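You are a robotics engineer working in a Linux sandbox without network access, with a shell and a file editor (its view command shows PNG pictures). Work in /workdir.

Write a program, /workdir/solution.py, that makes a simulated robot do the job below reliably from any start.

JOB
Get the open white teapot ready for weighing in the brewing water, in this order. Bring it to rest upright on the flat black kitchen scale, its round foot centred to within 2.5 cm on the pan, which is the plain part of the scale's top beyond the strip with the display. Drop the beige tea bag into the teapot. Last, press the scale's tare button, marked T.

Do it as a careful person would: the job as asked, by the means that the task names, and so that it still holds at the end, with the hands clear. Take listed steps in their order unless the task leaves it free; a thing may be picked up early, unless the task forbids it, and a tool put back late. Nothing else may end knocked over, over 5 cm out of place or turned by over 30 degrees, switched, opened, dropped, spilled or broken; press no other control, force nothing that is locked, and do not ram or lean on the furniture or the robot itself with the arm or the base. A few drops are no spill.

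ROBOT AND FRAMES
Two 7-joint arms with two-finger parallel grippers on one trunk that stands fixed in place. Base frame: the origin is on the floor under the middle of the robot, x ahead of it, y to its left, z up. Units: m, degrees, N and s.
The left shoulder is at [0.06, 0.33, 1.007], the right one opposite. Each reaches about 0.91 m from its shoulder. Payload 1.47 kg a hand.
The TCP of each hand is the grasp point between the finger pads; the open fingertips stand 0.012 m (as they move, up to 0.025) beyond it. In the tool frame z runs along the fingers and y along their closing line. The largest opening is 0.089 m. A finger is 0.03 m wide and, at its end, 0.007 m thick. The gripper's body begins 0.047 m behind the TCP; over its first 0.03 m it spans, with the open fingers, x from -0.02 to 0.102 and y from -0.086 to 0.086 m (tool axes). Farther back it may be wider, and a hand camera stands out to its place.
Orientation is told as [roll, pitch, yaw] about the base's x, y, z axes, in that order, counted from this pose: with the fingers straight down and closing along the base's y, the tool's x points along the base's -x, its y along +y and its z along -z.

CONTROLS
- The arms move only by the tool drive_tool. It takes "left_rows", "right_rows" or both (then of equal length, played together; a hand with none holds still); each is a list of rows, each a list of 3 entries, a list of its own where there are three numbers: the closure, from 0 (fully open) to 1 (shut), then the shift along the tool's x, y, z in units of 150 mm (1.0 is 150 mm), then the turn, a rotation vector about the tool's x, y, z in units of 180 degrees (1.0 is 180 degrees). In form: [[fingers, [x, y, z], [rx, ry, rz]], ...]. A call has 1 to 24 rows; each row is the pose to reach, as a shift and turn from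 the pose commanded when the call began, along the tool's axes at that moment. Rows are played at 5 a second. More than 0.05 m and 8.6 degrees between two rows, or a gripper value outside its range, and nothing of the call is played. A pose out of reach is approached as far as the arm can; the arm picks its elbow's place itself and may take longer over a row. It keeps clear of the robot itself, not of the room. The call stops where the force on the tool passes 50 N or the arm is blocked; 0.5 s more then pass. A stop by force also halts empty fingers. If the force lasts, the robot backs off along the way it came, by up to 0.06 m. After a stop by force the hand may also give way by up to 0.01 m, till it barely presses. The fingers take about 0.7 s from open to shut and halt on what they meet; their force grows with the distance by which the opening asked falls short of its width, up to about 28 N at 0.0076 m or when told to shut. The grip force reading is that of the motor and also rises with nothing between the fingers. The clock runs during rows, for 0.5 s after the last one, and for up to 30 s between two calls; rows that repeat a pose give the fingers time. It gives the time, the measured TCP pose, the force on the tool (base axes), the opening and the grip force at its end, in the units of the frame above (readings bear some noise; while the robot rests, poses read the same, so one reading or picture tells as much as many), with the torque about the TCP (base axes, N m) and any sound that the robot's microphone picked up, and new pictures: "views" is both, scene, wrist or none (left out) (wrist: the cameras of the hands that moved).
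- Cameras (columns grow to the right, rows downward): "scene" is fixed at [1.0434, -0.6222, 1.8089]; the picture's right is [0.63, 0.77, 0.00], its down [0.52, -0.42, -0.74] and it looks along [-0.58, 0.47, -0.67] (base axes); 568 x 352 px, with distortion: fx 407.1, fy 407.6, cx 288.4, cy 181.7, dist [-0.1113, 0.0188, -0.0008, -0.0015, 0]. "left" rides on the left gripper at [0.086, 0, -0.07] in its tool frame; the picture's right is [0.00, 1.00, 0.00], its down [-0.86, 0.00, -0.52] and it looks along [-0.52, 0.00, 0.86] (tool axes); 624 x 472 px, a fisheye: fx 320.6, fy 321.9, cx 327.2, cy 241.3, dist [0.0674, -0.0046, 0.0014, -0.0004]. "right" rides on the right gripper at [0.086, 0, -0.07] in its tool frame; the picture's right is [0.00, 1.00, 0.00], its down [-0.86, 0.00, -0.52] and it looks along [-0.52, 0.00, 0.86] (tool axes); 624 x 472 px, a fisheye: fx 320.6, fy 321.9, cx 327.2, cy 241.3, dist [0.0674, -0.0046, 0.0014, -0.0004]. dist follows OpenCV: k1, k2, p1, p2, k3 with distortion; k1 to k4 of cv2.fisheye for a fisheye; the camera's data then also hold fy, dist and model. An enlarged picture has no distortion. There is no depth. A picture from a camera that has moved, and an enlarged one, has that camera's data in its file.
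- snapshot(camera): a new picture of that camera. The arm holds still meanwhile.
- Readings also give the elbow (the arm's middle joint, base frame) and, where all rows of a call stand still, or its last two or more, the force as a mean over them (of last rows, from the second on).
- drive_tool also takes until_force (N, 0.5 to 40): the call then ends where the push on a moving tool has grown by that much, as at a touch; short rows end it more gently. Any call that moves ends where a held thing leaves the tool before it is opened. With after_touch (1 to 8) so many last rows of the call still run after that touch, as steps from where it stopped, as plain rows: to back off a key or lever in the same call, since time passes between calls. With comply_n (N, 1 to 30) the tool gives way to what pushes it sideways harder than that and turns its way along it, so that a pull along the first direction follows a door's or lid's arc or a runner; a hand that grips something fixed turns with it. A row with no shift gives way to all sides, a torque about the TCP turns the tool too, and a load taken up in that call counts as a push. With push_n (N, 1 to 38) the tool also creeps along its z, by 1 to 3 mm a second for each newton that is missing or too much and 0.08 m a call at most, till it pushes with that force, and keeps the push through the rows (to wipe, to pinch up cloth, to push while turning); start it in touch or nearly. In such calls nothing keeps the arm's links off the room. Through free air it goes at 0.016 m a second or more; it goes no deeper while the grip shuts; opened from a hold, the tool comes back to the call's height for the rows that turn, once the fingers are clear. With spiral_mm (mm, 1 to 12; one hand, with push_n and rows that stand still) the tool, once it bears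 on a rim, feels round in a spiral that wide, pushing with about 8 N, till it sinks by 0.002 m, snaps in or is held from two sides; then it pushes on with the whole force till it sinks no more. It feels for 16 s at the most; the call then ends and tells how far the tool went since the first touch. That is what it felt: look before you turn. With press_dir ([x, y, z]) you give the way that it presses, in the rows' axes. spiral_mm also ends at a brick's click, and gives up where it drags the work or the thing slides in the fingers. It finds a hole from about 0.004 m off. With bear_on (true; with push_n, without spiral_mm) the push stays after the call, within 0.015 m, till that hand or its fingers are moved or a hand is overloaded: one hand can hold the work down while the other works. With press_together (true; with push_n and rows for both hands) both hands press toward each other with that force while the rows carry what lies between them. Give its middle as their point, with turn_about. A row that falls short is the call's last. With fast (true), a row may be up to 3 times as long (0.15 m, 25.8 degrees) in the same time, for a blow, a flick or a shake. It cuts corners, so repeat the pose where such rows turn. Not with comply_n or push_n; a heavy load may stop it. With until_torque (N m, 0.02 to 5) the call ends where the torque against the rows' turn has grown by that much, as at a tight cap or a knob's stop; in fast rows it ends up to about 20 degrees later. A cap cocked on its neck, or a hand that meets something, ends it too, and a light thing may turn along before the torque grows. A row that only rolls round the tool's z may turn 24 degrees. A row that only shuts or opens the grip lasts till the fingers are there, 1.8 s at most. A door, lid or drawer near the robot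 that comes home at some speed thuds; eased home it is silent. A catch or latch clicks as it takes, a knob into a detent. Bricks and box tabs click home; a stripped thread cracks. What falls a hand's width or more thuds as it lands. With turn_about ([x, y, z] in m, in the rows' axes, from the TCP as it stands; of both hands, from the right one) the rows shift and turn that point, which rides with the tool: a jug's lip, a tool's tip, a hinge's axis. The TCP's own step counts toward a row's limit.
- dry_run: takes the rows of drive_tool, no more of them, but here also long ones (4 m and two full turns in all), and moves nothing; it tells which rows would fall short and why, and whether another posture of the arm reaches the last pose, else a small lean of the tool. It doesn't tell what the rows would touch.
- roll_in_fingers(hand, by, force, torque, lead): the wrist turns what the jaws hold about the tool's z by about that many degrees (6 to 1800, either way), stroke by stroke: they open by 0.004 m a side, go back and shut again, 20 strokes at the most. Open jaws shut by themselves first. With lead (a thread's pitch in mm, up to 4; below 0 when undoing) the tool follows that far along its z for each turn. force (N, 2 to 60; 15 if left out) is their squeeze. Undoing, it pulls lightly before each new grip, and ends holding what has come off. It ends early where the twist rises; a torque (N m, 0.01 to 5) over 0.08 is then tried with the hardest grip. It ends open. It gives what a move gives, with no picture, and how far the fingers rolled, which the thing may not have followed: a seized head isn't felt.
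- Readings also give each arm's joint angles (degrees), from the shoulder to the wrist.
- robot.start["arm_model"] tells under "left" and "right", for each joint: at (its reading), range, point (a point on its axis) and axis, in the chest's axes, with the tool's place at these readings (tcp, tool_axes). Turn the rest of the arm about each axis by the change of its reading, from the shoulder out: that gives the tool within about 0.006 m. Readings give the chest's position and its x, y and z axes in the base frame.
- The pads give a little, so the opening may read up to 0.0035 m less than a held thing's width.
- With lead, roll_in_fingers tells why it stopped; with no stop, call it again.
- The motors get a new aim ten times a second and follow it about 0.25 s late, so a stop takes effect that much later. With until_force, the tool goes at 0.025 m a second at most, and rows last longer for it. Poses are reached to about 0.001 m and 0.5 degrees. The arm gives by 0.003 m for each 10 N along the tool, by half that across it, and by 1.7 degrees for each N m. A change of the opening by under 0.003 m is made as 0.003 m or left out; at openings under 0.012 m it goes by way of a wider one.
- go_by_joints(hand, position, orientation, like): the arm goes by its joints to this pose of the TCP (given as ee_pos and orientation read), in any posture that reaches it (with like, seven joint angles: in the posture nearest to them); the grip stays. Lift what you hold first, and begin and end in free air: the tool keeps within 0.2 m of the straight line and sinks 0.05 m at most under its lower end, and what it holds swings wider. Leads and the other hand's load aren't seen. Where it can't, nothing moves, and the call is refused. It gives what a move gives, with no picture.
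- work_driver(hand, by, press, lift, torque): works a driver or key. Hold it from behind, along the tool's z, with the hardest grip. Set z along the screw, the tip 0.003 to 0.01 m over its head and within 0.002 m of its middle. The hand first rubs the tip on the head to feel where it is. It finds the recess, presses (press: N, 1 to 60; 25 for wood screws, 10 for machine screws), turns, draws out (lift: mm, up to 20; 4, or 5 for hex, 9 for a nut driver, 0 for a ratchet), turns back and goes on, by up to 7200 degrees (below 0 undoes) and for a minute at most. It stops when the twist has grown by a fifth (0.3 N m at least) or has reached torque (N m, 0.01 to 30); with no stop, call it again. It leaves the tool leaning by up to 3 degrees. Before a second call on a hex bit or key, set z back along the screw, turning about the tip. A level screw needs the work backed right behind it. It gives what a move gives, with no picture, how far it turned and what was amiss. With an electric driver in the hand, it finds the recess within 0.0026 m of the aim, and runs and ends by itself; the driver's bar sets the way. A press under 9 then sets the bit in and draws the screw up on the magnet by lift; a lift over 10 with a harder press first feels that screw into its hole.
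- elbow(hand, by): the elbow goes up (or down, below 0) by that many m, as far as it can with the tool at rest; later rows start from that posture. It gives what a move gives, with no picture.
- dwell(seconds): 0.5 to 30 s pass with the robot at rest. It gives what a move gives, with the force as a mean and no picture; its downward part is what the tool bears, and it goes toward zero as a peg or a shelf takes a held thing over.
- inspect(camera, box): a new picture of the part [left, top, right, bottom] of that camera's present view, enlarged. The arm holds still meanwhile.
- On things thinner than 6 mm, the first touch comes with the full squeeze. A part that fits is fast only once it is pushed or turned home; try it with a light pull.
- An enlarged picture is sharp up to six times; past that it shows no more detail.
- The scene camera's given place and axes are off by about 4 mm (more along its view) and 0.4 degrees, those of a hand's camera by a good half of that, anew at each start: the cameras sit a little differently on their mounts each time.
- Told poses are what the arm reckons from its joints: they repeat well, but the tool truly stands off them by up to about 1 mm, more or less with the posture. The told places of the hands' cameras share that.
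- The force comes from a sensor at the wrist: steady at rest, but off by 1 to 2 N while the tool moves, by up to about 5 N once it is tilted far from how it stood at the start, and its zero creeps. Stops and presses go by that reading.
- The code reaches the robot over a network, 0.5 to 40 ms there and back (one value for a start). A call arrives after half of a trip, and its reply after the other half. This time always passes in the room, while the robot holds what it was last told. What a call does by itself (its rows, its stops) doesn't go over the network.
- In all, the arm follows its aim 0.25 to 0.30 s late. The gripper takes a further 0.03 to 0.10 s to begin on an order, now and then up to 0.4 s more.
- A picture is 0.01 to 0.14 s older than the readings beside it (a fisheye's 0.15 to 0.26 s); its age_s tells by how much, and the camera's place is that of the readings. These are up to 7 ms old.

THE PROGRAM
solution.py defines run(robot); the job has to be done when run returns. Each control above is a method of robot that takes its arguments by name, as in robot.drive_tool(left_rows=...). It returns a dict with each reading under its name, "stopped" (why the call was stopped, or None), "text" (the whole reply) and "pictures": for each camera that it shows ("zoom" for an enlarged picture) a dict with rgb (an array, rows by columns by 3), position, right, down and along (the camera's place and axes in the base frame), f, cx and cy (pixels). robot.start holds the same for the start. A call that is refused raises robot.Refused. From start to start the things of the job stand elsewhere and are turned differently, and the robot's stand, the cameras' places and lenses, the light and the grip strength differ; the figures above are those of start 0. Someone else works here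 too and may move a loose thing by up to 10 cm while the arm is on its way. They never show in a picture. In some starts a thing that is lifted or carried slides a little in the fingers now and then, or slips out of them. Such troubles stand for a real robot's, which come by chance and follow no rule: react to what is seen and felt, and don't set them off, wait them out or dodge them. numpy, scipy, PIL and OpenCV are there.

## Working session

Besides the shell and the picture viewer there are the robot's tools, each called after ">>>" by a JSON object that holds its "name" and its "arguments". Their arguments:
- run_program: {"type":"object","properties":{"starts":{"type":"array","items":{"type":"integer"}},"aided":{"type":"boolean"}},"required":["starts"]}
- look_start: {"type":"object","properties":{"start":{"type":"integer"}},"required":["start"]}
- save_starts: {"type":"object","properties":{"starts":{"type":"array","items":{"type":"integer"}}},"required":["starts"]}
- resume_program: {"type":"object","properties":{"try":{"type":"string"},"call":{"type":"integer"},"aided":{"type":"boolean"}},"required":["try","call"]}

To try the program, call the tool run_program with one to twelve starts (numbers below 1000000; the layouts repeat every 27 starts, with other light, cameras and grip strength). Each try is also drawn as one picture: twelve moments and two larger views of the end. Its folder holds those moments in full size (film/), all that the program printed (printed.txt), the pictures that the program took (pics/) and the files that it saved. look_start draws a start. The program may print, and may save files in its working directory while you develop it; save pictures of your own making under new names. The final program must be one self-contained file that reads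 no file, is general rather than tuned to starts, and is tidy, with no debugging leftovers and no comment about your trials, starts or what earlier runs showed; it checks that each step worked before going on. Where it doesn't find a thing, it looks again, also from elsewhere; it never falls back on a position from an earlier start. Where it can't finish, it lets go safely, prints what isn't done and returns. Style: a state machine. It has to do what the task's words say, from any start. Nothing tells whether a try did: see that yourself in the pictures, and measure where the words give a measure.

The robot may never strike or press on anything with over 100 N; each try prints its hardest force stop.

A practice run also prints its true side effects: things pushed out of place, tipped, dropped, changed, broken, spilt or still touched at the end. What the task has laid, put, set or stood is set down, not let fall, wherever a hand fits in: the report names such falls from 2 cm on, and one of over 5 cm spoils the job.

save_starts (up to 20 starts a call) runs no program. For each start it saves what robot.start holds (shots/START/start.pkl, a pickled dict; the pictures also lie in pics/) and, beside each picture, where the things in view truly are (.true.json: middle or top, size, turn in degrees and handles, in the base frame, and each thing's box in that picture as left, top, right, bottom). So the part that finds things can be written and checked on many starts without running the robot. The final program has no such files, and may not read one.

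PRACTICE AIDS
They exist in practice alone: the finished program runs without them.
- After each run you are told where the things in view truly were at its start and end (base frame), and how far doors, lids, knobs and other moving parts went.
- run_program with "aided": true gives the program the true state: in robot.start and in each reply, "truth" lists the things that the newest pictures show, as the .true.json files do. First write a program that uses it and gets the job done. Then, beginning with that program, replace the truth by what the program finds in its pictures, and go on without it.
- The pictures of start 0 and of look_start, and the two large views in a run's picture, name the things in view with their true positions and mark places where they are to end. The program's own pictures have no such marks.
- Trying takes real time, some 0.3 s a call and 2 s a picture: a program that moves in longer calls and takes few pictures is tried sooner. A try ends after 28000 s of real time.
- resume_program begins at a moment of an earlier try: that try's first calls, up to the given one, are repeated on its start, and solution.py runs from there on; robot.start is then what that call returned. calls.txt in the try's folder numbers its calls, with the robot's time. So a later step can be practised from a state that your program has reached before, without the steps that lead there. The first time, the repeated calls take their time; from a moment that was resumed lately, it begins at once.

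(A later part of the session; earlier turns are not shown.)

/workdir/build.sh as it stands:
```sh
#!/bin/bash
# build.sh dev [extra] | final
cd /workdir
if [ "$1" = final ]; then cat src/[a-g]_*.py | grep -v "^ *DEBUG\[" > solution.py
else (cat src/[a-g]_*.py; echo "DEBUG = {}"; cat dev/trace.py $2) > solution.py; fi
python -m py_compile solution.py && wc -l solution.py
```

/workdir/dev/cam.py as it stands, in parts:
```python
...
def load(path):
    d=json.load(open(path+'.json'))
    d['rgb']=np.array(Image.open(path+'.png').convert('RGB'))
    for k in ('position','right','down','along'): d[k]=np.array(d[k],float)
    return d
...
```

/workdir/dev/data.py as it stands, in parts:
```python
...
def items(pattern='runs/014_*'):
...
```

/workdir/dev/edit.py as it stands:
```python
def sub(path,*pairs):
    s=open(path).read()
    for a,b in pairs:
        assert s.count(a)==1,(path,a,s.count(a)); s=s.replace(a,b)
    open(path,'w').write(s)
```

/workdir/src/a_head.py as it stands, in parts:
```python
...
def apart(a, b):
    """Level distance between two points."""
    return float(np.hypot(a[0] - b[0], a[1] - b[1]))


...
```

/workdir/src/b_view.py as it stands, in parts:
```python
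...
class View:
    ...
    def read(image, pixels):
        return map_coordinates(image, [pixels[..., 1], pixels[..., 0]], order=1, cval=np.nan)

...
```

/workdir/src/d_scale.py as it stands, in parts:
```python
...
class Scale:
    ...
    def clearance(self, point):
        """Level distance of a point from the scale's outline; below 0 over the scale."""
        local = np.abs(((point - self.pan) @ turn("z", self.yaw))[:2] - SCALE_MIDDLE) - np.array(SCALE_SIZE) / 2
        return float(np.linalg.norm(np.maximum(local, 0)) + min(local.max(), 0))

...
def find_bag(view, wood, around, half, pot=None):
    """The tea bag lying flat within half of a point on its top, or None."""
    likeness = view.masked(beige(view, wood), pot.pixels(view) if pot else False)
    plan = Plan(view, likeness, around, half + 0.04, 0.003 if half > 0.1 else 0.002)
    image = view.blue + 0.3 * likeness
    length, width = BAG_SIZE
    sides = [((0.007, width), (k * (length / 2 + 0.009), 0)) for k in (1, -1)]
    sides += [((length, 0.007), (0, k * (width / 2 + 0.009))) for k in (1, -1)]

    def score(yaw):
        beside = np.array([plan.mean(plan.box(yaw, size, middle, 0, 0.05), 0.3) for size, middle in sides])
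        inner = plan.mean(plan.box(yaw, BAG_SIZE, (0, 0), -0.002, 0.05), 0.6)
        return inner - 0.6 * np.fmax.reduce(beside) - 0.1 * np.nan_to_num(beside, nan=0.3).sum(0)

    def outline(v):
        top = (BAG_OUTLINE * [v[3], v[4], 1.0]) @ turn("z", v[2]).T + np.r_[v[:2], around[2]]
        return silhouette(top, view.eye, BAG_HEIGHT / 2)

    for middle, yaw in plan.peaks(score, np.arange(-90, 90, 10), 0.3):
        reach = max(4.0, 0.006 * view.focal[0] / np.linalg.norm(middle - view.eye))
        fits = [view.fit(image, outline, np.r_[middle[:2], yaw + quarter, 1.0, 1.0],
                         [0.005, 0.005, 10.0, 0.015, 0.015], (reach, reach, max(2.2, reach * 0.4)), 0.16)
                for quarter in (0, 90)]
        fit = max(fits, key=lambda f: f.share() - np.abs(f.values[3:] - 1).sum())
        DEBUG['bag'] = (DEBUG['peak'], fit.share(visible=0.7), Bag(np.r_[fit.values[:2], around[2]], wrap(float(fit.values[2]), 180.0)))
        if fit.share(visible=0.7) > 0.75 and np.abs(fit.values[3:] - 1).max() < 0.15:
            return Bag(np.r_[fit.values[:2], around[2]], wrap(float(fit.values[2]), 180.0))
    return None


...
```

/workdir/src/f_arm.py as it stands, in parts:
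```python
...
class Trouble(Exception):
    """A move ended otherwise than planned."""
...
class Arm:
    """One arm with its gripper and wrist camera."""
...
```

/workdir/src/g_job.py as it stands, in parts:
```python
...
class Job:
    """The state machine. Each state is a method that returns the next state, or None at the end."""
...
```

View /tmp/m.png

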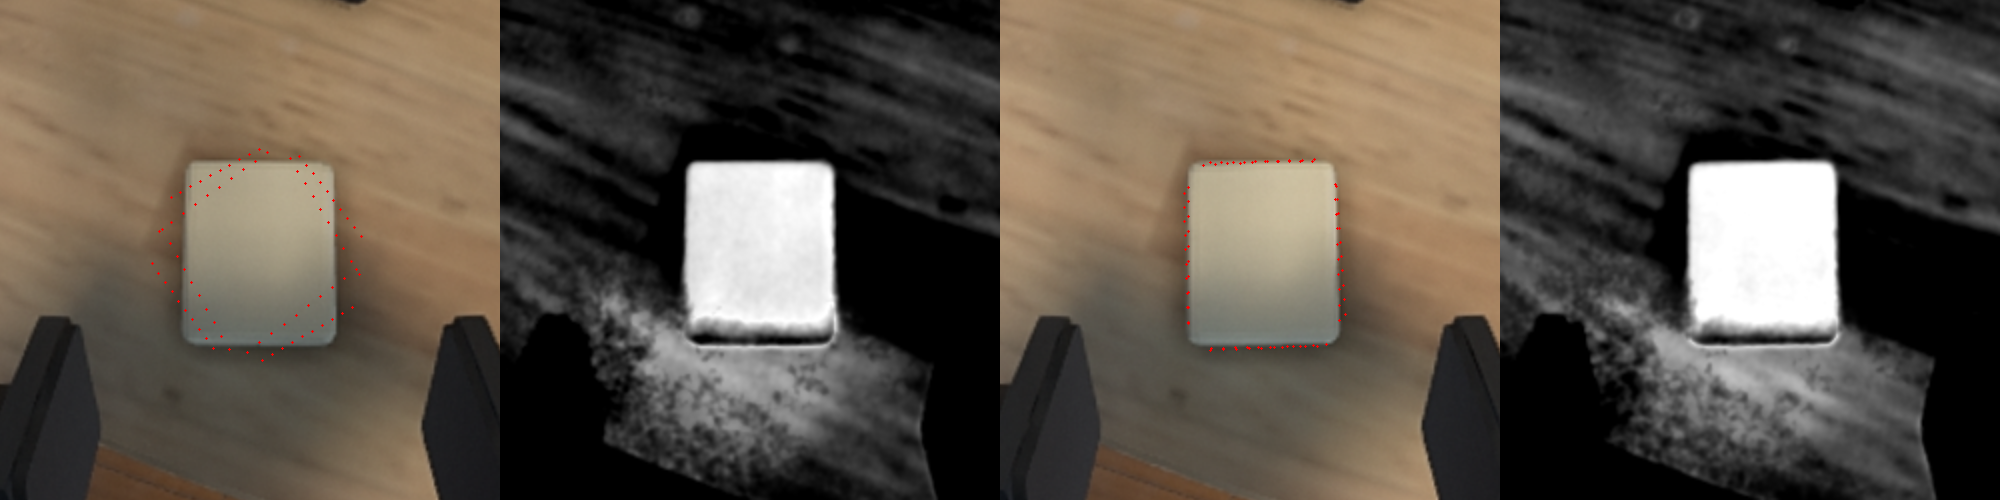

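```bash
cd /workdir && python - <<'EOF'
import sys; sys.path.insert(0,'dev')
from edit import sub
sub('src/d_scale.py',
("np.r_[middle[:2], yaw + quarter, 1.0, 1.0]","np.r_[middle[:2], yaw + swing, 1.0, 1.0]"),
("for quarter in (0, 90)]","for swing in range(0, 180, 30)]"))
EOF
cat > dev/mkhook.py <<'EOF'
import sys,pickle
plan=eval(sys.argv[1])
keys={}
for s,f in plan.items():
    st=pickle.load(open(f'/workdir/shots/{s}/start.pkl','rb')); keys[(tuple(st['left_ee_pos']),tuple(st['right_ee_pos']),tuple(st['left_joint angles']))]=f
assert len(keys)==len(plan)
open('/workdir/dev/hook.py','w').write('FAULTS=%r\n'%keys+open('/workdir/dev/faults.py').read())
EOF
cat > dev/faults.py <<'EOF'
def HOOK(L):
    st=L.start; fault=FAULTS.get((tuple(st['left_ee_pos']),tuple(st['right_ee_pos']),tuple(st['left_joint angles'])))
    print('fault',fault)
    if not fault: return
    kind=fault[0]; done=[]; J={}
    oi=Job.__init__
    def init(self,r): oi(self,r); J['j']=self
    Job.__init__=init
    om=Arm.move
    def mv(self,tcp=None,axes=None,opening=None,**k):
        j=J['j']
        if done or tcp is None: return om(self,tcp,axes,opening,**k)
        tcp=np.array(tcp,float)
        if kind in('potout','potslide') and j.holding=='pot' and apart(tcp,self.tcp)>0.03:
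            for u in np.linspace(0.05,1,60):
                if j.scale.clearance(j.pot.foot+u*(tcp-self.tcp))<fault[1]:
                    done.append(1); keep=self.opening
                    om(self,self.tcp+u*(tcp-self.tcp),None,None,**k)
                    if kind=='potslide':
                        om(self,opening=fault[2],hold=3); om(self,opening=keep,hold=3)
                        return om(self,tcp,axes,opening,**k)
                    om(self,opening=0.018,hold=3); t0=self.tcp
                    om(self,self.tcp-0.03*self.axes[:,2],step=0.01); om(self,opening=0.0,hold=3)
                    raise Trouble('injected: it left the tool')
        if kind=='bag' and j.holding=='bag':
            J['n']=J.get('n',0)+1
            if J['n']==fault[1]:
                done.append(1); keep=self.opening
                om(self,self.tcp+fault[2]*(tcp-self.tcp),None,None,**k)
                om(self,opening=keep+0.018,hold=3); om(self,opening=keep,hold=1)
                if len(fault)>3: raise Trouble('injected: it left the tool')
        if kind=='bagtrouble' and j.holding=='bag':
            J['n']=J.get('n',0)+1
            if J['n']==fault[1]:
                done.append(1); om(self,self.tcp+fault[2]*(tcp-self.tcp),None,None,**k); raise Trouble('injected')
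        if kind=='pottrouble' and j.holding=='pot' and apart(tcp,self.tcp)>0.03:
            for u in np.linspace(0.05,1,60):
                if j.scale.clearance(j.pot.foot+u*(tcp-self.tcp))<fault[1]:
                    done.append(1); om(self,self.tcp+u*(tcp-self.tcp),None,None,**k); raise Trouble('injected')
        return om(self,tcp,axes,opening,**k)
    Arm.move=mv
EOF
python dev/mkhook.py "{0:('potslide',0.10,0.014),1:('potslide',0.03,0.014),2:('potout',0.02),3:('potout',-0.005),5:('pottrouble',0.01),6:('bag',2,1.0),7:('bag',3,1.0,1),9:('bag',4,0.5),10:('bag',4,0.7),11:('bagtrouble',4,0.5)}" && ./build.sh dev dev/hook.py
```

```text
1230 solution.py
```

>>> {"name": "run_program", "arguments": {"starts": [0,1,2,3,5,6,7,9,10,11]}}

```text
start 0: the program ran to its end; ended at 262 s after 184 calls; force stops 0; side effects: none; picture: runs/018_start0/film.png
truly, at the start (base frame, m): teapot middle [0.719, -0.074, 0.969], turned -180.0 degrees; kitchen scale pan top [0.778, 0.13, 0.928], turned -92.0 degrees; tea bag middle [0.7, 0.32, 0.915]; kitchen scale tare button middle [0.672, 0.078, 0.929], slid to -0.0 (shut 0.0, open 0.002)
truly, at the end (base frame, m): teapot middle [0.782, 0.128, 0.987], turned -180.0 degrees; kitchen scale pan top [0.778, 0.13, 0.928], turned -92.0 degrees; tea bag middle [0.767, 0.126, 0.941]; teapot top [0.778, 0.128, 0.936], turned -180.0 degrees; kitchen scale tare button middle [0.672, 0.078, 0.929], slid to -0.0 (shut 0.0, open 0.002); large cup button middle [0.788, 0.344, 1.09], slid to -0.0 (shut 0.0, open 0.002); small cup button middle [0.788, 0.37, 1.09], slid to -0.0 (shut 0.0, open 0.002); power button middle [0.788, 0.452, 1.09], slid to -0.0 (shut 0.0, open 0.002); coffee machine lid middle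 [0.842, 0.4, 1.145], turned to -0.0 degrees (shut 0.0, open 100.0); kitchen scale middle [0.76, 0.13, 0.919], turned -92.0 degrees; dishwasher program dial middle [0.641, 0.194, 0.777], turned to 0.0 degrees (shut 0.0, open 240.0)
truly, parts that move: kitchen scale tare button slides from 0 (shut) to 2 (open) mm: -0 at the start, -0 to 0.6 on the way, -0 at the end; large cup button slides from 0 (shut) to 2 (open) mm: -0 at the start, -0 to -0 on the way, -0 at the end; small cup button slides from 0 (shut) to 2 (open) mm: -0 at the start, -0 to -0 on the way, -0 at the end; coffee machine lid turns from 0 (shut) to 100 (open) degrees: -0 at the start, -0 to -0 on the way, -0 at the end; dishwasher program dial turns from 0 (shut) to 240 (open) degrees: 0 at the start, 0 to 0 on the way, 0 at the end; power button slides from 0 (shut) to 2 (open) mm: -0 at the start, -0 to -0 on the way, -0 at the end; microwave power dial turns from 0 (shut) to 180 (open) degrees: 180 at the start, 180 to 180 on the way, 180 at the end; microwave timer dial turns from 0 (shut) to 300 (open) degrees: 0 at the start, 0 to 0 on the way, 0 at the end
survey reach_for_pot reach_for_pot grip_pot carry_pot recover survey reach_for_pot grip_pot carry_pot reach_for_pot grip_pot carry_pot recover survey reach_for_pot grip_pot carry_pot check_pot seek_bag reach_for_bag grip_bag drop_bag check_pot press_tare
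fault ('potslide', 0.1, 0.014)
!! stop 34 stopped in row 5 (right hand): the held thing left the tool; the commanded pose is now the measured one
carry_pot: the right arm stopped short: stopped in row 5 (right hand): the held thing left the tool; the commanded pose is now the measured one
carry_pot: the teapot doesn't hang in the fingers
heard 176 click
Done: teapot centred on the scale; tea bag in the teapot; tare pressed

start 1: the program ran to its end; ended at 166 s after 125 calls; force stops 0; side effects: none; picture: runs/018_start1/film.png
truly, at the start (base frame, m): teapot middle [0.622, -0.117, 0.969], turned -180.0 degrees; kitchen scale pan top [0.678, 0.129, 0.928], turned -92.0 degrees; tea bag middle [0.6, 0.32, 0.915]; kitchen scale tare button middle [0.572, 0.078, 0.929], slid to -0.0 (shut 0.0, open 0.002)
truly, at the end (base frame, m): teapot middle [0.684, 0.136, 0.987], turned -129.0 degrees; tea bag middle [0.68, 0.142, 0.941]; kitchen scale tare button middle [0.572, 0.078, 0.929], slid to -0.0 (shut 0.0, open 0.002); large cup button middle [0.688, 0.344, 1.09], slid to -0.0 (shut 0.0, open 0.002); small cup button middle [0.688, 0.37, 1.09], slid to -0.0 (shut 0.0, open 0.002); coffee machine lid middle [0.742, 0.4, 1.145], turned to -0.0 degrees (shut 0.0, open 100.0); power button middle [0.688, 0.452, 1.09], slid to -0.0 (shut 0.0, open 0.002); kitchen scale middle [0.66, 0.13, 0.919], turned -92.0 degrees; drip tray middle [0.754, 0.4, 0.936], turned -90.0 degrees; pod coffee machine middle [0.862, 0.4, 1.029], turned -90.0 degrees
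truly, parts that move: kitchen scale tare button slides from 0 (shut) to 2 (open) mm: -0 at the start, -0 to 1.2 on the way, -0 at the end; large cup button slides from 0 (shut) to 2 (open) mm: -0 at the start, -0 to -0 on the way, -0 at the end; small cup button slides from 0 (shut) to 2 (open) mm: -0 at the start, -0 to -0 on the way, -0 at the end; coffee machine lid turns from 0 (shut) to 100 (open) degrees: -0 at the start, -0 to -0 on the way, -0 at the end; power button slides from 0 (shut) to 2 (open) mm: -0 at the start, -0 to -0 on the way, -0 at the end; dishwasher program dial turns from 0 (shut) to 240 (open) degrees: 0 at the start, 0 to 0 on the way, 0 at the end; microwave power dial turns from 0 (shut) to 180 (open) degrees: 180 at the start, 180 to 180 on the way, 180 at the end; microwave timer dial turns from 0 (shut) to 300 (open) degrees: 0 at the start, 0 to 0 on the way, 0 at the end
survey reach_for_pot grip_pot carry_pot recover survey reach_for_pot grip_pot carry_pot check_pot seek_bag reach_for_bag grip_bag drop_bag check_pot press_tare
fault ('potslide', 0.03, 0.014)
carry_pot: the teapot doesn't hang in the fingers
heard 117 click
Done: teapot centred on the scale; tea bag in the teapot; tare pressed

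start 2: the program ran to its end; ended at 189 s after 128 calls; force stops 0; side effects: none; picture: runs/018_start2/film.png
truly, at the start (base frame, m): teapot middle [0.667, -0.07, 0.969], turned -180.0 degrees; kitchen scale pan top [0.728, 0.179, 0.928], turned -92.0 degrees; tea bag middle [0.65, 0.37, 0.915]; kitchen scale tare button middle [0.622, 0.128, 0.929], slid to -0.0 (shut 0.0, open 0.002)
truly, at the end (base frame, m): teapot middle [0.733, 0.179, 0.987], turned -178.0 degrees; kitchen scale pan top [0.728, 0.179, 0.928], turned -92.0 degrees; tea bag middle [0.721, 0.19, 0.941]; teapot top [0.73, 0.178, 0.936], turned -178.0 degrees; kitchen scale tare button middle [0.622, 0.128, 0.929], slid to -0.0 (shut 0.0, open 0.002); large cup button middle [0.738, 0.394, 1.09], slid to -0.0 (shut 0.0, open 0.002); small cup button middle [0.738, 0.42, 1.09], slid to -0.0 (shut 0.0, open 0.002); kitchen scale middle [0.71, 0.18, 0.919], turned -92.0 degrees; coffee machine lid middle [0.792, 0.45, 1.145], turned to -0.0 degrees (shut 0.0, open 100.0); power button middle [0.738, 0.502, 1.09], slid to -0.0 (shut 0.0, open 0.002); dishwasher program dial middle [0.591, 0.244, 0.777], turned to 0.0 degrees (shut 0.0, open 240.0)
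truly, parts that move: kitchen scale tare button slides from 0 (shut) to 2 (open) mm: -0 at the start, -0 to 0.8 on the way, -0 at the end; large cup button slides from 0 (shut) to 2 (open) mm: -0 at the start, -0 to -0 on the way, -0 at the end; small cup button slides from 0 (shut) to 2 (open) mm: -0 at the start, -0 to -0 on the way, -0 at the end; coffee machine lid turns from 0 (shut) to 100 (open) degrees: -0 at the start, -0 to -0 on the way, -0 at the end; power button slides from 0 (shut) to 2 (open) mm: -0 at the start, -0 to -0 on the way, -0 at the end; dishwasher program dial turns from 0 (shut) to 240 (open) degrees: 0 at the start, 0 to 0 on the way, 0 at the end; microwave power dial turns from 0 (shut) to 180 (open) degrees: 180 at the start, 180 to 180 on the way, 180 at the end; microwave timer dial turns from 0 (shut) to 300 (open) degrees: 0 at the start, 0 to 0 on the way, 0 at the end
survey reach_for_pot grip_pot carry_pot recover survey reach_for_pot grip_pot carry_pot check_pot seek_bag reach_for_bag grip_bag drop_bag check_pot press_tare
fault ('potout', 0.02)
carry_pot: injected: it left the tool
heard 120 click
Done: teapot centred on the scale; tea bag in the teapot; tare pressed

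start 3: the program ran to its end; ended at 180 s after 131 calls; force stops 0; side effects: teapot tipped; picture: runs/018_start3/film.png
truly, at the start (base frame, m): teapot middle [0.72, -0.161, 0.969], turned -180.0 degrees; kitchen scale pan top [0.778, 0.13, 0.928], turned -92.0 degrees; tea bag middle [0.7, 0.32, 0.915]; kitchen scale tare button middle [0.672, 0.078, 0.929], slid to -0.0 (shut 0.0, open 0.002)
truly, at the end (base frame, m): teapot middle [0.817, -0.018, 0.976], turned -155.0 degrees; kitchen scale pan top [0.778, 0.13, 0.928], turned -92.0 degrees; tea bag middle [0.7, 0.32, 0.915]; teapot top [0.783, 0.015, 0.955], turned -155.0 degrees; kitchen scale tare button middle [0.672, 0.078, 0.929], slid to -0.0 (shut 0.0, open 0.002); large cup button middle [0.788, 0.344, 1.09], slid to -0.0 (shut 0.0, open 0.002); small cup button middle [0.788, 0.37, 1.09], slid to -0.0 (shut 0.0, open 0.002); power button middle [0.788, 0.452, 1.09], slid to -0.0 (shut 0.0, open 0.002); coffee machine lid middle [0.842, 0.4, 1.145], turned to -0.0 degrees (shut 0.0, open 100.0); kitchen scale middle [0.76, 0.13, 0.919], turned -92.0 degrees; dishwasher program dial middle [0.641, 0.194, 0.777], turned to 0.0 degrees (shut 0.0, open 240.0)
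truly, parts that move: kitchen scale tare button slides from 0 (shut) to 2 (open) mm: -0 at the start, -0 to -0 on the way, -0 at the end; large cup button slides from 0 (shut) to 2 (open) mm: -0 at the start, -0 to -0 on the way, -0 at the end; small cup button slides from 0 (shut) to 2 (open) mm: -0 at the start, -0 to -0 on the way, -0 at the end; power button slides from 0 (shut) to 2 (open) mm: -0 at the start, -0 to -0 on the way, -0 at the end; coffee machine lid turns from 0 (shut) to 100 (open) degrees: -0 at the start, -0 to -0 on the way, -0 at the end; dishwasher program dial turns from 0 (shut) to 240 (open) degrees: 0 at the start, 0 to 0 on the way, 0 at the end
survey reach_for_pot grip_pot carry_pot reach_for_pot grip_pot carry_pot recover survey reach_for_pot recover survey reach_for_pot recover survey
fault ('potout', -0.005)
carry_pot: injected: it left the tool
reach_for_pot: the right arm stopped short: out of reach
reach_for_pot: the right arm stopped short: out of reach
Giving up: the teapot is nowhere to be seen.
Not done: teapot centred on the scale; tea bag in the teapot; tare pressed

start 5: the program ran to its end; ended at 162 s after 119 calls; force stops 0; side effects: none; picture: runs/018_start5/film.png
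truly, at the start (base frame, m): teapot middle [0.674, -0.016, 0.969], turned -180.0 degrees; kitchen scale pan top [0.728, 0.18, 0.928], turned -92.0 degrees; tea bag middle [0.65, 0.37, 0.915]; kitchen scale tare button middle [0.622, 0.128, 0.929], slid to -0.0 (shut 0.0, open 0.002)
truly, at the end (base frame, m): teapot middle [0.735, 0.179, 0.987], turned 180.0 degrees; kitchen scale pan top [0.728, 0.18, 0.928], turned -92.0 degrees; tea bag middle [0.721, 0.184, 0.941]; teapot top [0.732, 0.179, 0.936], turned 180.0 degrees; kitchen scale tare button middle [0.622, 0.128, 0.929], slid to -0.0 (shut 0.0, open 0.002); large cup button middle [0.738, 0.394, 1.09], slid to -0.0 (shut 0.0, open 0.002); small cup button middle [0.738, 0.42, 1.09], slid to -0.0 (shut 0.0, open 0.002); kitchen scale middle [0.71, 0.18, 0.919], turned -92.0 degrees; coffee machine lid middle [0.792, 0.45, 1.145], turned to -0.0 degrees (shut 0.0, open 100.0); power button middle [0.738, 0.502, 1.09], slid to -0.0 (shut 0.0, open 0.002); dishwasher program dial middle [0.591, 0.244, 0.777], turned to 0.0 degrees (shut 0.0, open 240.0)
truly, parts that move: kitchen scale tare button slides from 0 (shut) to 2 (open) mm: -0 at the start, -0 to 1.5 on the way, -0 at the end; large cup button slides from 0 (shut) to 2 (open) mm: -0 at the start, -0 to -0 on the way, -0 at the end; small cup button slides from 0 (shut) to 2 (open) mm: -0 at the start, -0 to -0 on the way, -0 at the end; coffee machine lid turns from 0 (shut) to 100 (open) degrees: -0 at the start, -0 to -0 on the way, -0 at the end; power button slides from 0 (shut) to 2 (open) mm: -0 at the start, -0 to -0 on the way, -0 at the end; dishwasher program dial turns from 0 (shut) to 240 (open) degrees: 0 at the start, 0 to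 0 on the way, 0 at the end; microwave power dial turns from 0 (shut) to 180 (open) degrees: 180 at the start, 180 to 180 on the way, 180 at the end; microwave timer dial turns from 0 (shut) to 300 (open) degrees: 0 at the start, 0 to 0 on the way, 0 at the end
survey reach_for_pot grip_pot carry_pot recover survey reach_for_pot grip_pot carry_pot check_pot seek_bag reach_for_bag grip_bag drop_bag check_pot press_tare
fault ('pottrouble', 0.01)
carry_pot: injected
heard 111 click
Done: teapot centred on the scale; tea bag in the teapot; tare pressed

start 6: the program ran to its end; ended at 164 s after 126 calls; force stops 0; side effects: none; picture: runs/018_start6/film.png
truly, at the start (base frame, m): teapot middle [0.62, -0.045, 0.969], turned -180.0 degrees; kitchen scale pan top [0.678, 0.179, 0.928], turned -92.0 degrees; tea bag middle [0.6, 0.37, 0.915]; kitchen scale tare button middle [0.572, 0.128, 0.929], slid to -0.0 (shut 0.0, open 0.002); large cup button middle [0.688, 0.394, 1.09], slid to -0.0 (shut 0.0, open 0.002)
truly, at the end (base frame, m): teapot middle [0.683, 0.179, 0.987], turned 176.0 degrees; kitchen scale pan top [0.678, 0.179, 0.928], turned -92.0 degrees; tea bag middle [0.669, 0.182, 0.941]; teapot top [0.679, 0.179, 0.936], turned 176.0 degrees; kitchen scale tare button middle [0.572, 0.128, 0.929], slid to -0.0 (shut 0.0, open 0.002); large cup button middle [0.688, 0.394, 1.09], slid to -0.0 (shut 0.0, open 0.002); small cup button middle [0.688, 0.42, 1.09], slid to -0.0 (shut 0.0, open 0.002); coffee machine lid middle [0.742, 0.45, 1.145], turned to -0.0 degrees (shut 0.0, open 100.0); kitchen scale middle [0.66, 0.18, 0.919], turned -92.0 degrees; power button middle [0.688, 0.502, 1.09], slid to -0.0 (shut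 0.0, open 0.002); drip tray middle [0.754, 0.45, 0.936], turned -90.0 degrees; pod coffee machine middle [0.862, 0.45, 1.029], turned -90.0 degrees
truly, parts that move: kitchen scale tare button slides from 0 (shut) to 2 (open) mm: -0 at the start, -0 to 1.6 on the way, -0 at the end; large cup button slides from 0 (shut) to 2 (open) mm: -0 at the start, -0 to -0 on the way, -0 at the end; small cup button slides from 0 (shut) to 2 (open) mm: -0 at the start, -0 to -0 on the way, -0 at the end; coffee machine lid turns from 0 (shut) to 100 (open) degrees: -0 at the start, -0 to -0 on the way, -0 at the end; power button slides from 0 (shut) to 2 (open) mm: -0 at the start, -0 to -0 on the way, -0 at the end; dishwasher program dial turns from 0 (shut) to 240 (open) degrees: 0 at the start, 0 to 0 on the way, 0 at the end; microwave power dial turns from 0 (shut) to 180 (open) degrees: 180 at the start, 180 to 180 on the way, 180 at the end; microwave timer dial turns from 0 (shut) to 300 (open) degrees: 0 at the start, 0 to 0 on the way, 0 at the end
survey reach_for_pot grip_pot carry_pot check_pot seek_bag reach_for_bag grip_bag drop_bag check_pot seek_bag reach_for_bag grip_bag drop_bag check_pot press_tare
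fault ('bag', 2, 1.0)
heard 118 click
Done: teapot centred on the scale; tea bag in the teapot; tare pressed

start 7: the program ran to its end; ended at 220 s after 163 calls; force stops 0; side effects: none; picture: runs/018_start7/film.png
truly, at the start (base frame, m): teapot middle [0.669, -0.175, 0.969], turned -180.0 degrees; kitchen scale pan top [0.728, 0.179, 0.928], turned -92.0 degrees; tea bag middle [0.65, 0.37, 0.915]; kitchen scale tare button middle [0.622, 0.128, 0.929], slid to -0.0 (shut 0.0, open 0.002)
truly, at the end (base frame, m): teapot middle [0.732, 0.179, 0.987], turned 180.0 degrees; kitchen scale pan top [0.728, 0.179, 0.928], turned -92.0 degrees; tea bag middle [0.72, 0.182, 0.941]; teapot top [0.728, 0.179, 0.936], turned 180.0 degrees; kitchen scale tare button middle [0.622, 0.128, 0.929], slid to -0.0 (shut 0.0, open 0.002); large cup button middle [0.738, 0.394, 1.09], slid to -0.0 (shut 0.0, open 0.002); small cup button middle [0.738, 0.42, 1.09], slid to -0.0 (shut 0.0, open 0.002); kitchen scale middle [0.71, 0.18, 0.919], turned -92.0 degrees; coffee machine lid middle [0.792, 0.45, 1.145], turned to -0.0 degrees (shut 0.0, open 100.0); power button middle [0.738, 0.502, 1.09], slid to -0.0 (shut 0.0, open 0.002); dishwasher program dial middle [0.591, 0.244, 0.777], turned to 0.0 degrees (shut 0.0, open 240.0)
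truly, parts that move: kitchen scale tare button slides from 0 (shut) to 2 (open) mm: -0 at the start, -0 to 1.5 on the way, -0 at the end; large cup button slides from 0 (shut) to 2 (open) mm: -0 at the start, -0 to -0 on the way, -0 at the end; small cup button slides from 0 (shut) to 2 (open) mm: -0 at the start, -0 to -0 on the way, -0 at the end; coffee machine lid turns from 0 (shut) to 100 (open) degrees: -0 at the start, -0 to -0 on the way, -0 at the end; power button slides from 0 (shut) to 2 (open) mm: -0 at the start, -0 to -0 on the way, -0 at the end; dishwasher program dial turns from 0 (shut) to 240 (open) degrees: 0 at the start, 0 to 0 on the way, 0 at the end; microwave power dial turns from 0 (shut) to 180 (open) degrees: 180 at the start, 180 to 180 on the way, 180 at the end; microwave timer dial turns from 0 (shut) to 300 (open) degrees: 0 at the start, 0 to 0 on the way, 0 at the end
survey reach_for_pot grip_pot carry_pot reach_for_pot grip_pot carry_pot check_pot seek_bag reach_for_bag grip_bag drop_bag recover survey check_pot seek_bag reach_for_bag grip_bag drop_bag check_pot press_tare
fault ('bag', 3, 1.0, 1)
drop_bag: injected: it left the tool
heard 155 click
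Done: teapot centred on the scale; tea bag in the teapot; tare pressed

start 9: the program ran to its end; ended at 194 s after 154 calls; force stops 0; side effects: none; picture: runs/018_start9/film.png
truly, at the start (base frame, m): teapot middle [0.625, -0.055, 0.969], turned -180.0 degrees; kitchen scale pan top [0.678, 0.129, 0.928], turned -92.0 degrees; tea bag middle [0.6, 0.32, 0.915]; kitchen scale tare button middle [0.572, 0.078, 0.929], slid to -0.0 (shut 0.0, open 0.002)
truly, at the end (base frame, m): teapot middle [0.682, 0.13, 0.987], turned 179.0 degrees; tea bag middle [0.616, 0.238, 0.915]; kitchen scale tare button middle [0.572, 0.078, 0.929], slid to -0.0 (shut 0.0, open 0.002); large cup button middle [0.688, 0.344, 1.09], slid to -0.0 (shut 0.0, open 0.002); small cup button middle [0.688, 0.37, 1.09], slid to -0.0 (shut 0.0, open 0.002); coffee machine lid middle [0.742, 0.4, 1.145], turned to -0.0 degrees (shut 0.0, open 100.0); power button middle [0.688, 0.452, 1.09], slid to -0.0 (shut 0.0, open 0.002); kitchen scale middle [0.66, 0.13, 0.919], turned -92.0 degrees; drip tray middle [0.754, 0.4, 0.936], turned -90.0 degrees; pod coffee machine middle [0.862, 0.4, 1.029], turned -90.0 degrees; dishwasher program dial middle [0.541, 0.194, 0.777], turned to 0.0 degrees (shut 0.0, open 240.0)
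truly, parts that move: kitchen scale tare button slides from 0 (shut) to 2 (open) mm: -0 at the start, -0 to -0 on the way, -0 at the end; large cup button slides from 0 (shut) to 2 (open) mm: -0 at the start, -0 to -0 on the way, -0 at the end; small cup button slides from 0 (shut) to 2 (open) mm: -0 at the start, -0 to -0 on the way, -0 at the end; coffee machine lid turns from 0 (shut) to 100 (open) degrees: -0 at the start, -0 to -0 on the way, -0 at the end; power button slides from 0 (shut) to 2 (open) mm: -0 at the start, -0 to -0 on the way, -0 at the end; dishwasher program dial turns from 0 (shut) to 240 (open) degrees: 0 at the start, 0 to 0 on the way, 0 at the end; microwave power dial turns from 0 (shut) to 180 (open) degrees: 180 at the start, 180 to 180 on the way, 180 at the end; microwave timer dial turns from 0 (shut) to 300 (open) degrees: 0 at the start, 0 to 0 on the way, 0 at the end
survey reach_for_pot grip_pot carry_pot check_pot seek_bag reach_for_bag grip_bag drop_bag check_pot seek_bag reach_for_bag grip_bag reach_for_bag grip_bag reach_for_bag grip_bag reach_for_bag grip_bag reach_for_bag grip_bag reach_for_bag grip_bag reach_for_bag grip_bag
fault ('bag', 4, 0.5)
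Giving up: too many tries at reach_for_bag.
Not done: tea bag in the teapot; tare pressed

start 10: the program ran to its end; ended at 167 s after 122 calls; force stops 0; side effects: none; picture: runs/018_start10/film.png
truly, at the start (base frame, m): teapot middle [0.671, -0.044, 0.969], turned -180.0 degrees; kitchen scale pan top [0.728, 0.18, 0.928], turned -92.0 degrees; tea bag middle [0.65, 0.37, 0.915]; kitchen scale tare button middle [0.622, 0.128, 0.929], slid to -0.0 (shut 0.0, open 0.002)
truly, at the end (base frame, m): teapot middle [0.735, 0.181, 0.987], turned -180.0 degrees; kitchen scale pan top [0.728, 0.18, 0.928], turned -92.0 degrees; tea bag middle [0.722, 0.183, 0.941]; teapot top [0.731, 0.181, 0.936], turned -180.0 degrees; kitchen scale tare button middle [0.622, 0.128, 0.929], slid to -0.0 (shut 0.0, open 0.002); large cup button middle [0.738, 0.394, 1.09], slid to -0.0 (shut 0.0, open 0.002); small cup button middle [0.738, 0.42, 1.09], slid to -0.0 (shut 0.0, open 0.002); kitchen scale middle [0.71, 0.18, 0.919], turned -92.0 degrees; coffee machine lid middle [0.792, 0.45, 1.145], turned to -0.0 degrees (shut 0.0, open 100.0); power button middle [0.738, 0.502, 1.09], slid to -0.0 (shut 0.0, open 0.002); dishwasher program dial middle [0.591, 0.244, 0.777], turned to 0.0 degrees (shut 0.0, open 240.0)
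truly, parts that move: kitchen scale tare button slides from 0 (shut) to 2 (open) mm: -0 at the start, -0 to 0.9 on the way, -0 at the end; large cup button slides from 0 (shut) to 2 (open) mm: -0 at the start, -0 to -0 on the way, -0 at the end; small cup button slides from 0 (shut) to 2 (open) mm: -0 at the start, -0 to -0 on the way, -0 at the end; coffee machine lid turns from 0 (shut) to 100 (open) degrees: -0 at the start, -0 to -0 on the way, -0 at the end; power button slides from 0 (shut) to 2 (open) mm: -0 at the start, -0 to -0 on the way, -0 at the end; dishwasher program dial turns from 0 (shut) to 240 (open) degrees: 0 at the start, 0 to 0 on the way, 0 at the end; microwave power dial turns from 0 (shut) to 180 (open) degrees: 180 at the start, 180 to 180 on the way, 180 at the end; microwave timer dial turns from 0 (shut) to 300 (open) degrees: 0 at the start, 0 to 0 on the way, 0 at the end
survey reach_for_pot grip_pot carry_pot check_pot seek_bag reach_for_bag grip_bag drop_bag check_pot seek_bag reach_for_bag grip_bag drop_bag check_pot press_tare
fault ('bag', 4, 0.7)
heard 114 click
Done: teapot centred on the scale; tea bag in the teapot; tare pressed

start 11: the program ran to its end; ended at 182 s after 132 calls; force stops 0; side effects: none; picture: runs/018_start11/film.png
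truly, at the start (base frame, m): teapot middle [0.668, -0.023, 0.969], turned -180.0 degrees; kitchen scale pan top [0.728, 0.179, 0.928], turned -92.0 degrees; tea bag middle [0.65, 0.37, 0.915]; kitchen scale tare button middle [0.622, 0.128, 0.929], slid to -0.0 (shut 0.0, open 0.002)
truly, at the end (base frame, m): teapot middle [0.733, 0.18, 0.987], turned 179.0 degrees; kitchen scale pan top [0.728, 0.179, 0.928], turned -92.0 degrees; tea bag middle [0.722, 0.183, 0.941]; teapot top [0.73, 0.18, 0.936], turned 179.0 degrees; kitchen scale tare button middle [0.622, 0.128, 0.929], slid to -0.0 (shut 0.0, open 0.002); large cup button middle [0.738, 0.394, 1.09], slid to -0.0 (shut 0.0, open 0.002); small cup button middle [0.738, 0.42, 1.09], slid to -0.0 (shut 0.0, open 0.002); kitchen scale middle [0.71, 0.18, 0.919], turned -92.0 degrees; coffee machine lid middle [0.792, 0.45, 1.145], turned to -0.0 degrees (shut 0.0, open 100.0); power button middle [0.738, 0.502, 1.09], slid to -0.0 (shut 0.0, open 0.002); dishwasher program dial middle [0.591, 0.244, 0.777], turned to 0.0 degrees (shut 0.0, open 240.0)
truly, parts that move: kitchen scale tare button slides from 0 (shut) to 2 (open) mm: -0 at the start, -0 to 1.2 on the way, -0 at the end; large cup button slides from 0 (shut) to 2 (open) mm: -0 at the start, -0 to -0 on the way, -0 at the end; small cup button slides from 0 (shut) to 2 (open) mm: -0 at the start, -0 to -0 on the way, -0 at the end; coffee machine lid turns from 0 (shut) to 100 (open) degrees: -0 at the start, -0 to -0 on the way, -0 at the end; power button slides from 0 (shut) to 2 (open) mm: -0 at the start, -0 to -0 on the way, -0 at the end; dishwasher program dial turns from 0 (shut) to 240 (open) degrees: 0 at the start, 0 to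 0 on the way, 0 at the end; microwave power dial turns from 0 (shut) to 180 (open) degrees: 180 at the start, 180 to 180 on the way, 180 at the end; microwave timer dial turns from 0 (shut) to 300 (open) degrees: 0 at the start, 0 to 0 on the way, 0 at the end
survey reach_for_pot grip_pot carry_pot check_pot seek_bag reach_for_bag grip_bag drop_bag recover survey check_pot seek_bag reach_for_bag grip_bag drop_bag check_pot press_tare
fault ('bagtrouble', 4, 0.5)
drop_bag: injected
heard 124 click
Done: teapot centred on the scale; tea bag in the teapot; tare pressed
```

```bash
cd /workdir; grep -v "_scale" runs/018_start0/full.txt | sed -n 8,62p | cut -c1-150; echo; grep -v "_scale" runs/018_start3/full.txt | sed -n 18,70p | cut -c1-150; echo; grep -v "_scale" runs/018_start9/full.txt | sed -n 26,52p | cut -c1-150
```

```text
[14 21.3]     find_pot pot [ 0.7163 -0.0721  0.91  ] tilt 0.6 yaw 0 [0.93 1.  ]
[17 24.5]     find_pot pot [ 0.7398 -0.1453  0.9096] tilt 0.8 yaw -6 [0.76 0.98]
[17 24.5] STATE reach_for_pot
[22 35.6]     find_pot pot [ 0.7399 -0.1429  0.9106] tilt 1.1 yaw -8 [0.84 1.  ]
[25 39.3]     find_pot pot [ 0.7396 -0.1436  0.9101] tilt 0.3 yaw -6 [0.87 0.94]
[25 39.3] STATE grip_pot
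[29 47.1] STATE carry_pot
[32 50.1]     held_pot pot [ 0.7346 -0.1454  0.9219] tilt 2.8 yaw -8 lift -6.0 w 0.0060 [0.87 1.  ]
[34 53.0] !! stop 34 stopped in row 5 (right hand): the held thing left the tool; the commanded pose is now the measured one
[34 53.0] carry_pot: the right arm stopped short: stopped in row 5 (right hand): the held thing left the tool; the commanded pose is now the measured 
[34 53.0] STATE recover
[39 59.6] STATE survey
[44 67.5]     find_pot pot [ 0.7333 -0.065   0.9109] tilt 1.8 yaw 12 [0.9 1. ]
[47 71.9]     find_pot pot [ 0.7391 -0.0692  0.9082] tilt 0.7 yaw 10 [0.94 1.  ]
[47 71.9] STATE reach_for_pot
[51 78.2]     find_pot pot [ 0.7373 -0.0681  0.9105] tilt 0.9 yaw 8 [0.89 1.  ]
[54 80.8]     find_pot pot [ 0.7378 -0.0691  0.9088] tilt 0.1 yaw 8 [0.76 1.  ]
[54 80.8] STATE grip_pot
[58 89.3] STATE carry_pot
[61 91.7]     held_pot pot [ 0.7351 -0.0702  0.9215] tilt 0.9 yaw 8 lift -6.4 w 0.0064 [0.86 0.83]
[65 94.6]     held_pot pot [ 0.7023 -0.0608  0.9237] tilt 0.5 yaw 8 lift -6.3 w 0.0064 [0.86 1.  ]
[71 103.6]     set_pot_down pot [ 0.7023 -0.0607  0.9094] tilt 0.5 yaw 8 lift -0.1 w 0.0200 [0.86 1.  ]
[71 103.6] STATE reach_for_pot
[76 113.2]     find_pot pot [ 0.7043 -0.0595  0.9102] tilt 1.0 yaw 10 [0.91 1.  ]
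[79 116.4]     find_pot pot [ 0.7036 -0.0594  0.9102] tilt 0.6 yaw 8 [0.82 0.97]
[79 116.4] STATE grip_pot
[83 124.9] STATE carry_pot
[86 127.2]     held_pot pot [ 0.6972 -0.0557  0.9246] tilt 3.0 yaw 10 lift -6.3 w 0.0056 [0.93 0.83]
[92 133.2] carry_pot: the teapot doesn't hang in the fingers
[92 133.2] STATE recover
[97 140.1] STATE survey
[102 147.0]     find_pot pot [ 0.7231 -0.0277  0.9099] tilt 1.1 yaw 12 [0.9 1. ]
[105 151.4]     find_pot pot [ 0.7255 -0.0293  0.9088] tilt 0.3 yaw 10 [0.9 1. ]
[105 151.4] STATE reach_for_pot
[109 158.8]     find_pot pot [ 0.7269 -0.0286  0.91  ] tilt 0.7 yaw 10 [0.91 1.  ]
[112 161.3]     find_pot pot [ 0.7263 -0.0289  0.9098] tilt 0.5 yaw 10 [0.79 0.88]
[112 161.3] STATE grip_pot
[116 169.8] STATE carry_pot
[119 172.2]     held_pot pot [ 0.7206 -0.0263  0.9239] tilt 2.2 yaw 10 lift -6.3 w 0.0060 [0.93 0.83]
[122 174.1]     held_pot pot [ 0.7209 -0.0267  0.9235] tilt 2.0 yaw 10 lift -6.3 w 0.0060 [0.93 0.62]
[128 180.3]     held_pot pot [0.777  0.1315 0.9421] tilt 2.3 yaw 1 lift -6.3 w 0.0060 [1.   0.62]
[134 188.8]     set_pot_down pot [0.7768 0.1309 0.9299] tilt 2.2 yaw 1 lift -0.2 w 0.0200 [1.   0.62]
[134 188.8] STATE check_pot
[138 194.3]     find_pot pot [0.7774 0.1288 0.927 ] tilt 0.0 yaw 0 [0.88 1.  ]
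[138 194.3]     bag_inside False 0.0
[138 194.3] STATE seek_bag
[141 199.5]     find_bag bag [0.699  0.3207 0.9169] yaw 21.5 [0.9 1. ]
[141 199.5] STATE reach_for_bag
[145 204.6]     find_bag bag [0.6985 0.3203 0.9169] yaw 22.2 [0.89 1.  ]
[148 208.0]     find_bag bag [0.6989 0.3202 0.9169] yaw 19.6 [0.79 1.  ]
[148 208.0] STATE grip_bag
[156 218.0]     bag_between True 0.94
[156 218.0] STATE drop_bag
[159 221.1]     bag_between True 0.96
[159 221.1]     find_pot pot [0.7767 0.1294 0.9279] tilt 0.2 yaw 4 [0.9 1. ]

[42 61.8] STATE grip_pot
[46 69.6] STATE carry_pot
[49 72.1]     held_pot pot [ 0.7012 -0.0589  0.9242] tilt 1.8 yaw -2 lift -6.2 w 0.0061 [1. 1.]
[52 74.2]     held_pot pot [ 0.7144 -0.0242  0.9287] tilt 1.8 yaw -2 lift -6.2 w 0.0061 [0.93 1.  ]
[57 81.5] carry_pot: injected: it left the tool
[57 81.5] STATE recover
[62 88.5] STATE survey
[67 96.5]     find_pot None [0.44 0.62]
[70 101.0]     find_pot None [0.46 0.69]
[73 104.3]     find_pot None [0.5 0.5]
[76 107.3]     find_pot pot [0.976  0.4546 0.9345] tilt 29.7 yaw 32 [0.61 0.67]
[76 107.3] STATE reach_for_pot
[78 111.8] reach_for_pot: the right arm stopped short: out of reach
[78 111.8] STATE recover
[80 114.1] STATE survey
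[85 119.9]     find_pot None [0.35 0.54]
[88 124.3]     find_pot None [0.52 0.64]
[91 126.8]     find_pot None [0.38 0.38]
[94 129.6]     find_pot pot [0.987  0.4258 0.9289] tilt 10.4 yaw -70 [0.63 0.67]
[94 129.6] STATE reach_for_pot
[96 134.8] reach_for_pot: the right arm stopped short: out of reach
[96 134.8] STATE recover
[98 138.1] STATE survey
[103 145.5]     find_pot None [0.4  0.65]
[106 150.0]     find_pot None [0.37 0.68]
[109 152.4]     find_pot None [0.21 0.75]
[112 155.3]     find_pot None [0.5  0.42]
[115 158.2]     find_pot None [0.37 0.42]
[118 162.0]     find_pot None [0.46 0.56]
[121 165.9]     find_pot None [0.42 0.83]
[124 169.4]     find_pot None [0.27 0.79]
[127 173.5]     find_pot None [0.37 0.66]
[127 173.5] Giving up: the teapot is nowhere to be seen.
[131 179.6] Not done: teapot centred on the scale; tea bag in the teapot; tare pressed

[61 82.3] STATE drop_bag
[64 85.5]     bag_between True 1.04
[64 85.5]     find_pot pot [0.6777 0.1294 0.9298] tilt 0.3 yaw 2 [0.88 1.  ]
[71 96.4] STATE check_pot
[76 100.1]     find_pot pot [0.6778 0.1283 0.9289] tilt 0.2 yaw -2 [0.85 1.  ]
[76 100.1]     bag_inside False 0.0
[76 100.1] STATE seek_bag
[79 104.3]     find_bag bag [0.6148 0.2365 0.9193] yaw 0.5 [1.01 1.  ]
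[79 104.3] STATE reach_for_bag
[83 108.5]     find_bag bag [0.6148 0.2363 0.9193] yaw 2.0 [1.01 1.  ]
[86 111.8]     find_bag bag [0.6152 0.2359 0.9193] yaw -0.1 [0.89 1.  ]
[86 111.8] STATE grip_bag
[89 116.9] STATE reach_for_bag
[93 120.4]     find_bag bag [0.6152 0.2364 0.9193] yaw 0.5 [1.01 1.  ]
[96 123.7]     find_bag bag [0.6154 0.2359 0.9193] yaw 0.4 [0.92 1.  ]
[96 123.7] STATE grip_bag
[99 127.9] STATE reach_for_bag
[103 131.4]     find_bag bag [0.6149 0.2363 0.9193] yaw 1.0 [0.98 1.  ]
[106 134.7]     find_bag bag [0.6154 0.2358 0.9193] yaw 0.3 [0.91 1.  ]
[106 134.7] STATE grip_bag
[109 138.9] STATE reach_for_bag
[113 143.2]     find_bag bag [0.6148 0.2363 0.9193] yaw 0.6 [1. 1.]
[116 146.7]     find_bag bag [0.6152 0.2359 0.9193] yaw -0.2 [0.92 1.  ]
[116 146.7] STATE grip_bag
[119 150.9] STATE reach_for_bag
[123 154.4]     find_bag bag [0.6152 0.2366 0.9193] yaw 0.0 [0.99 1.  ]
[126 157.7]     find_bag bag [0.6152 0.2358 0.9193] yaw 0.2 [0.92 1.  ]
```

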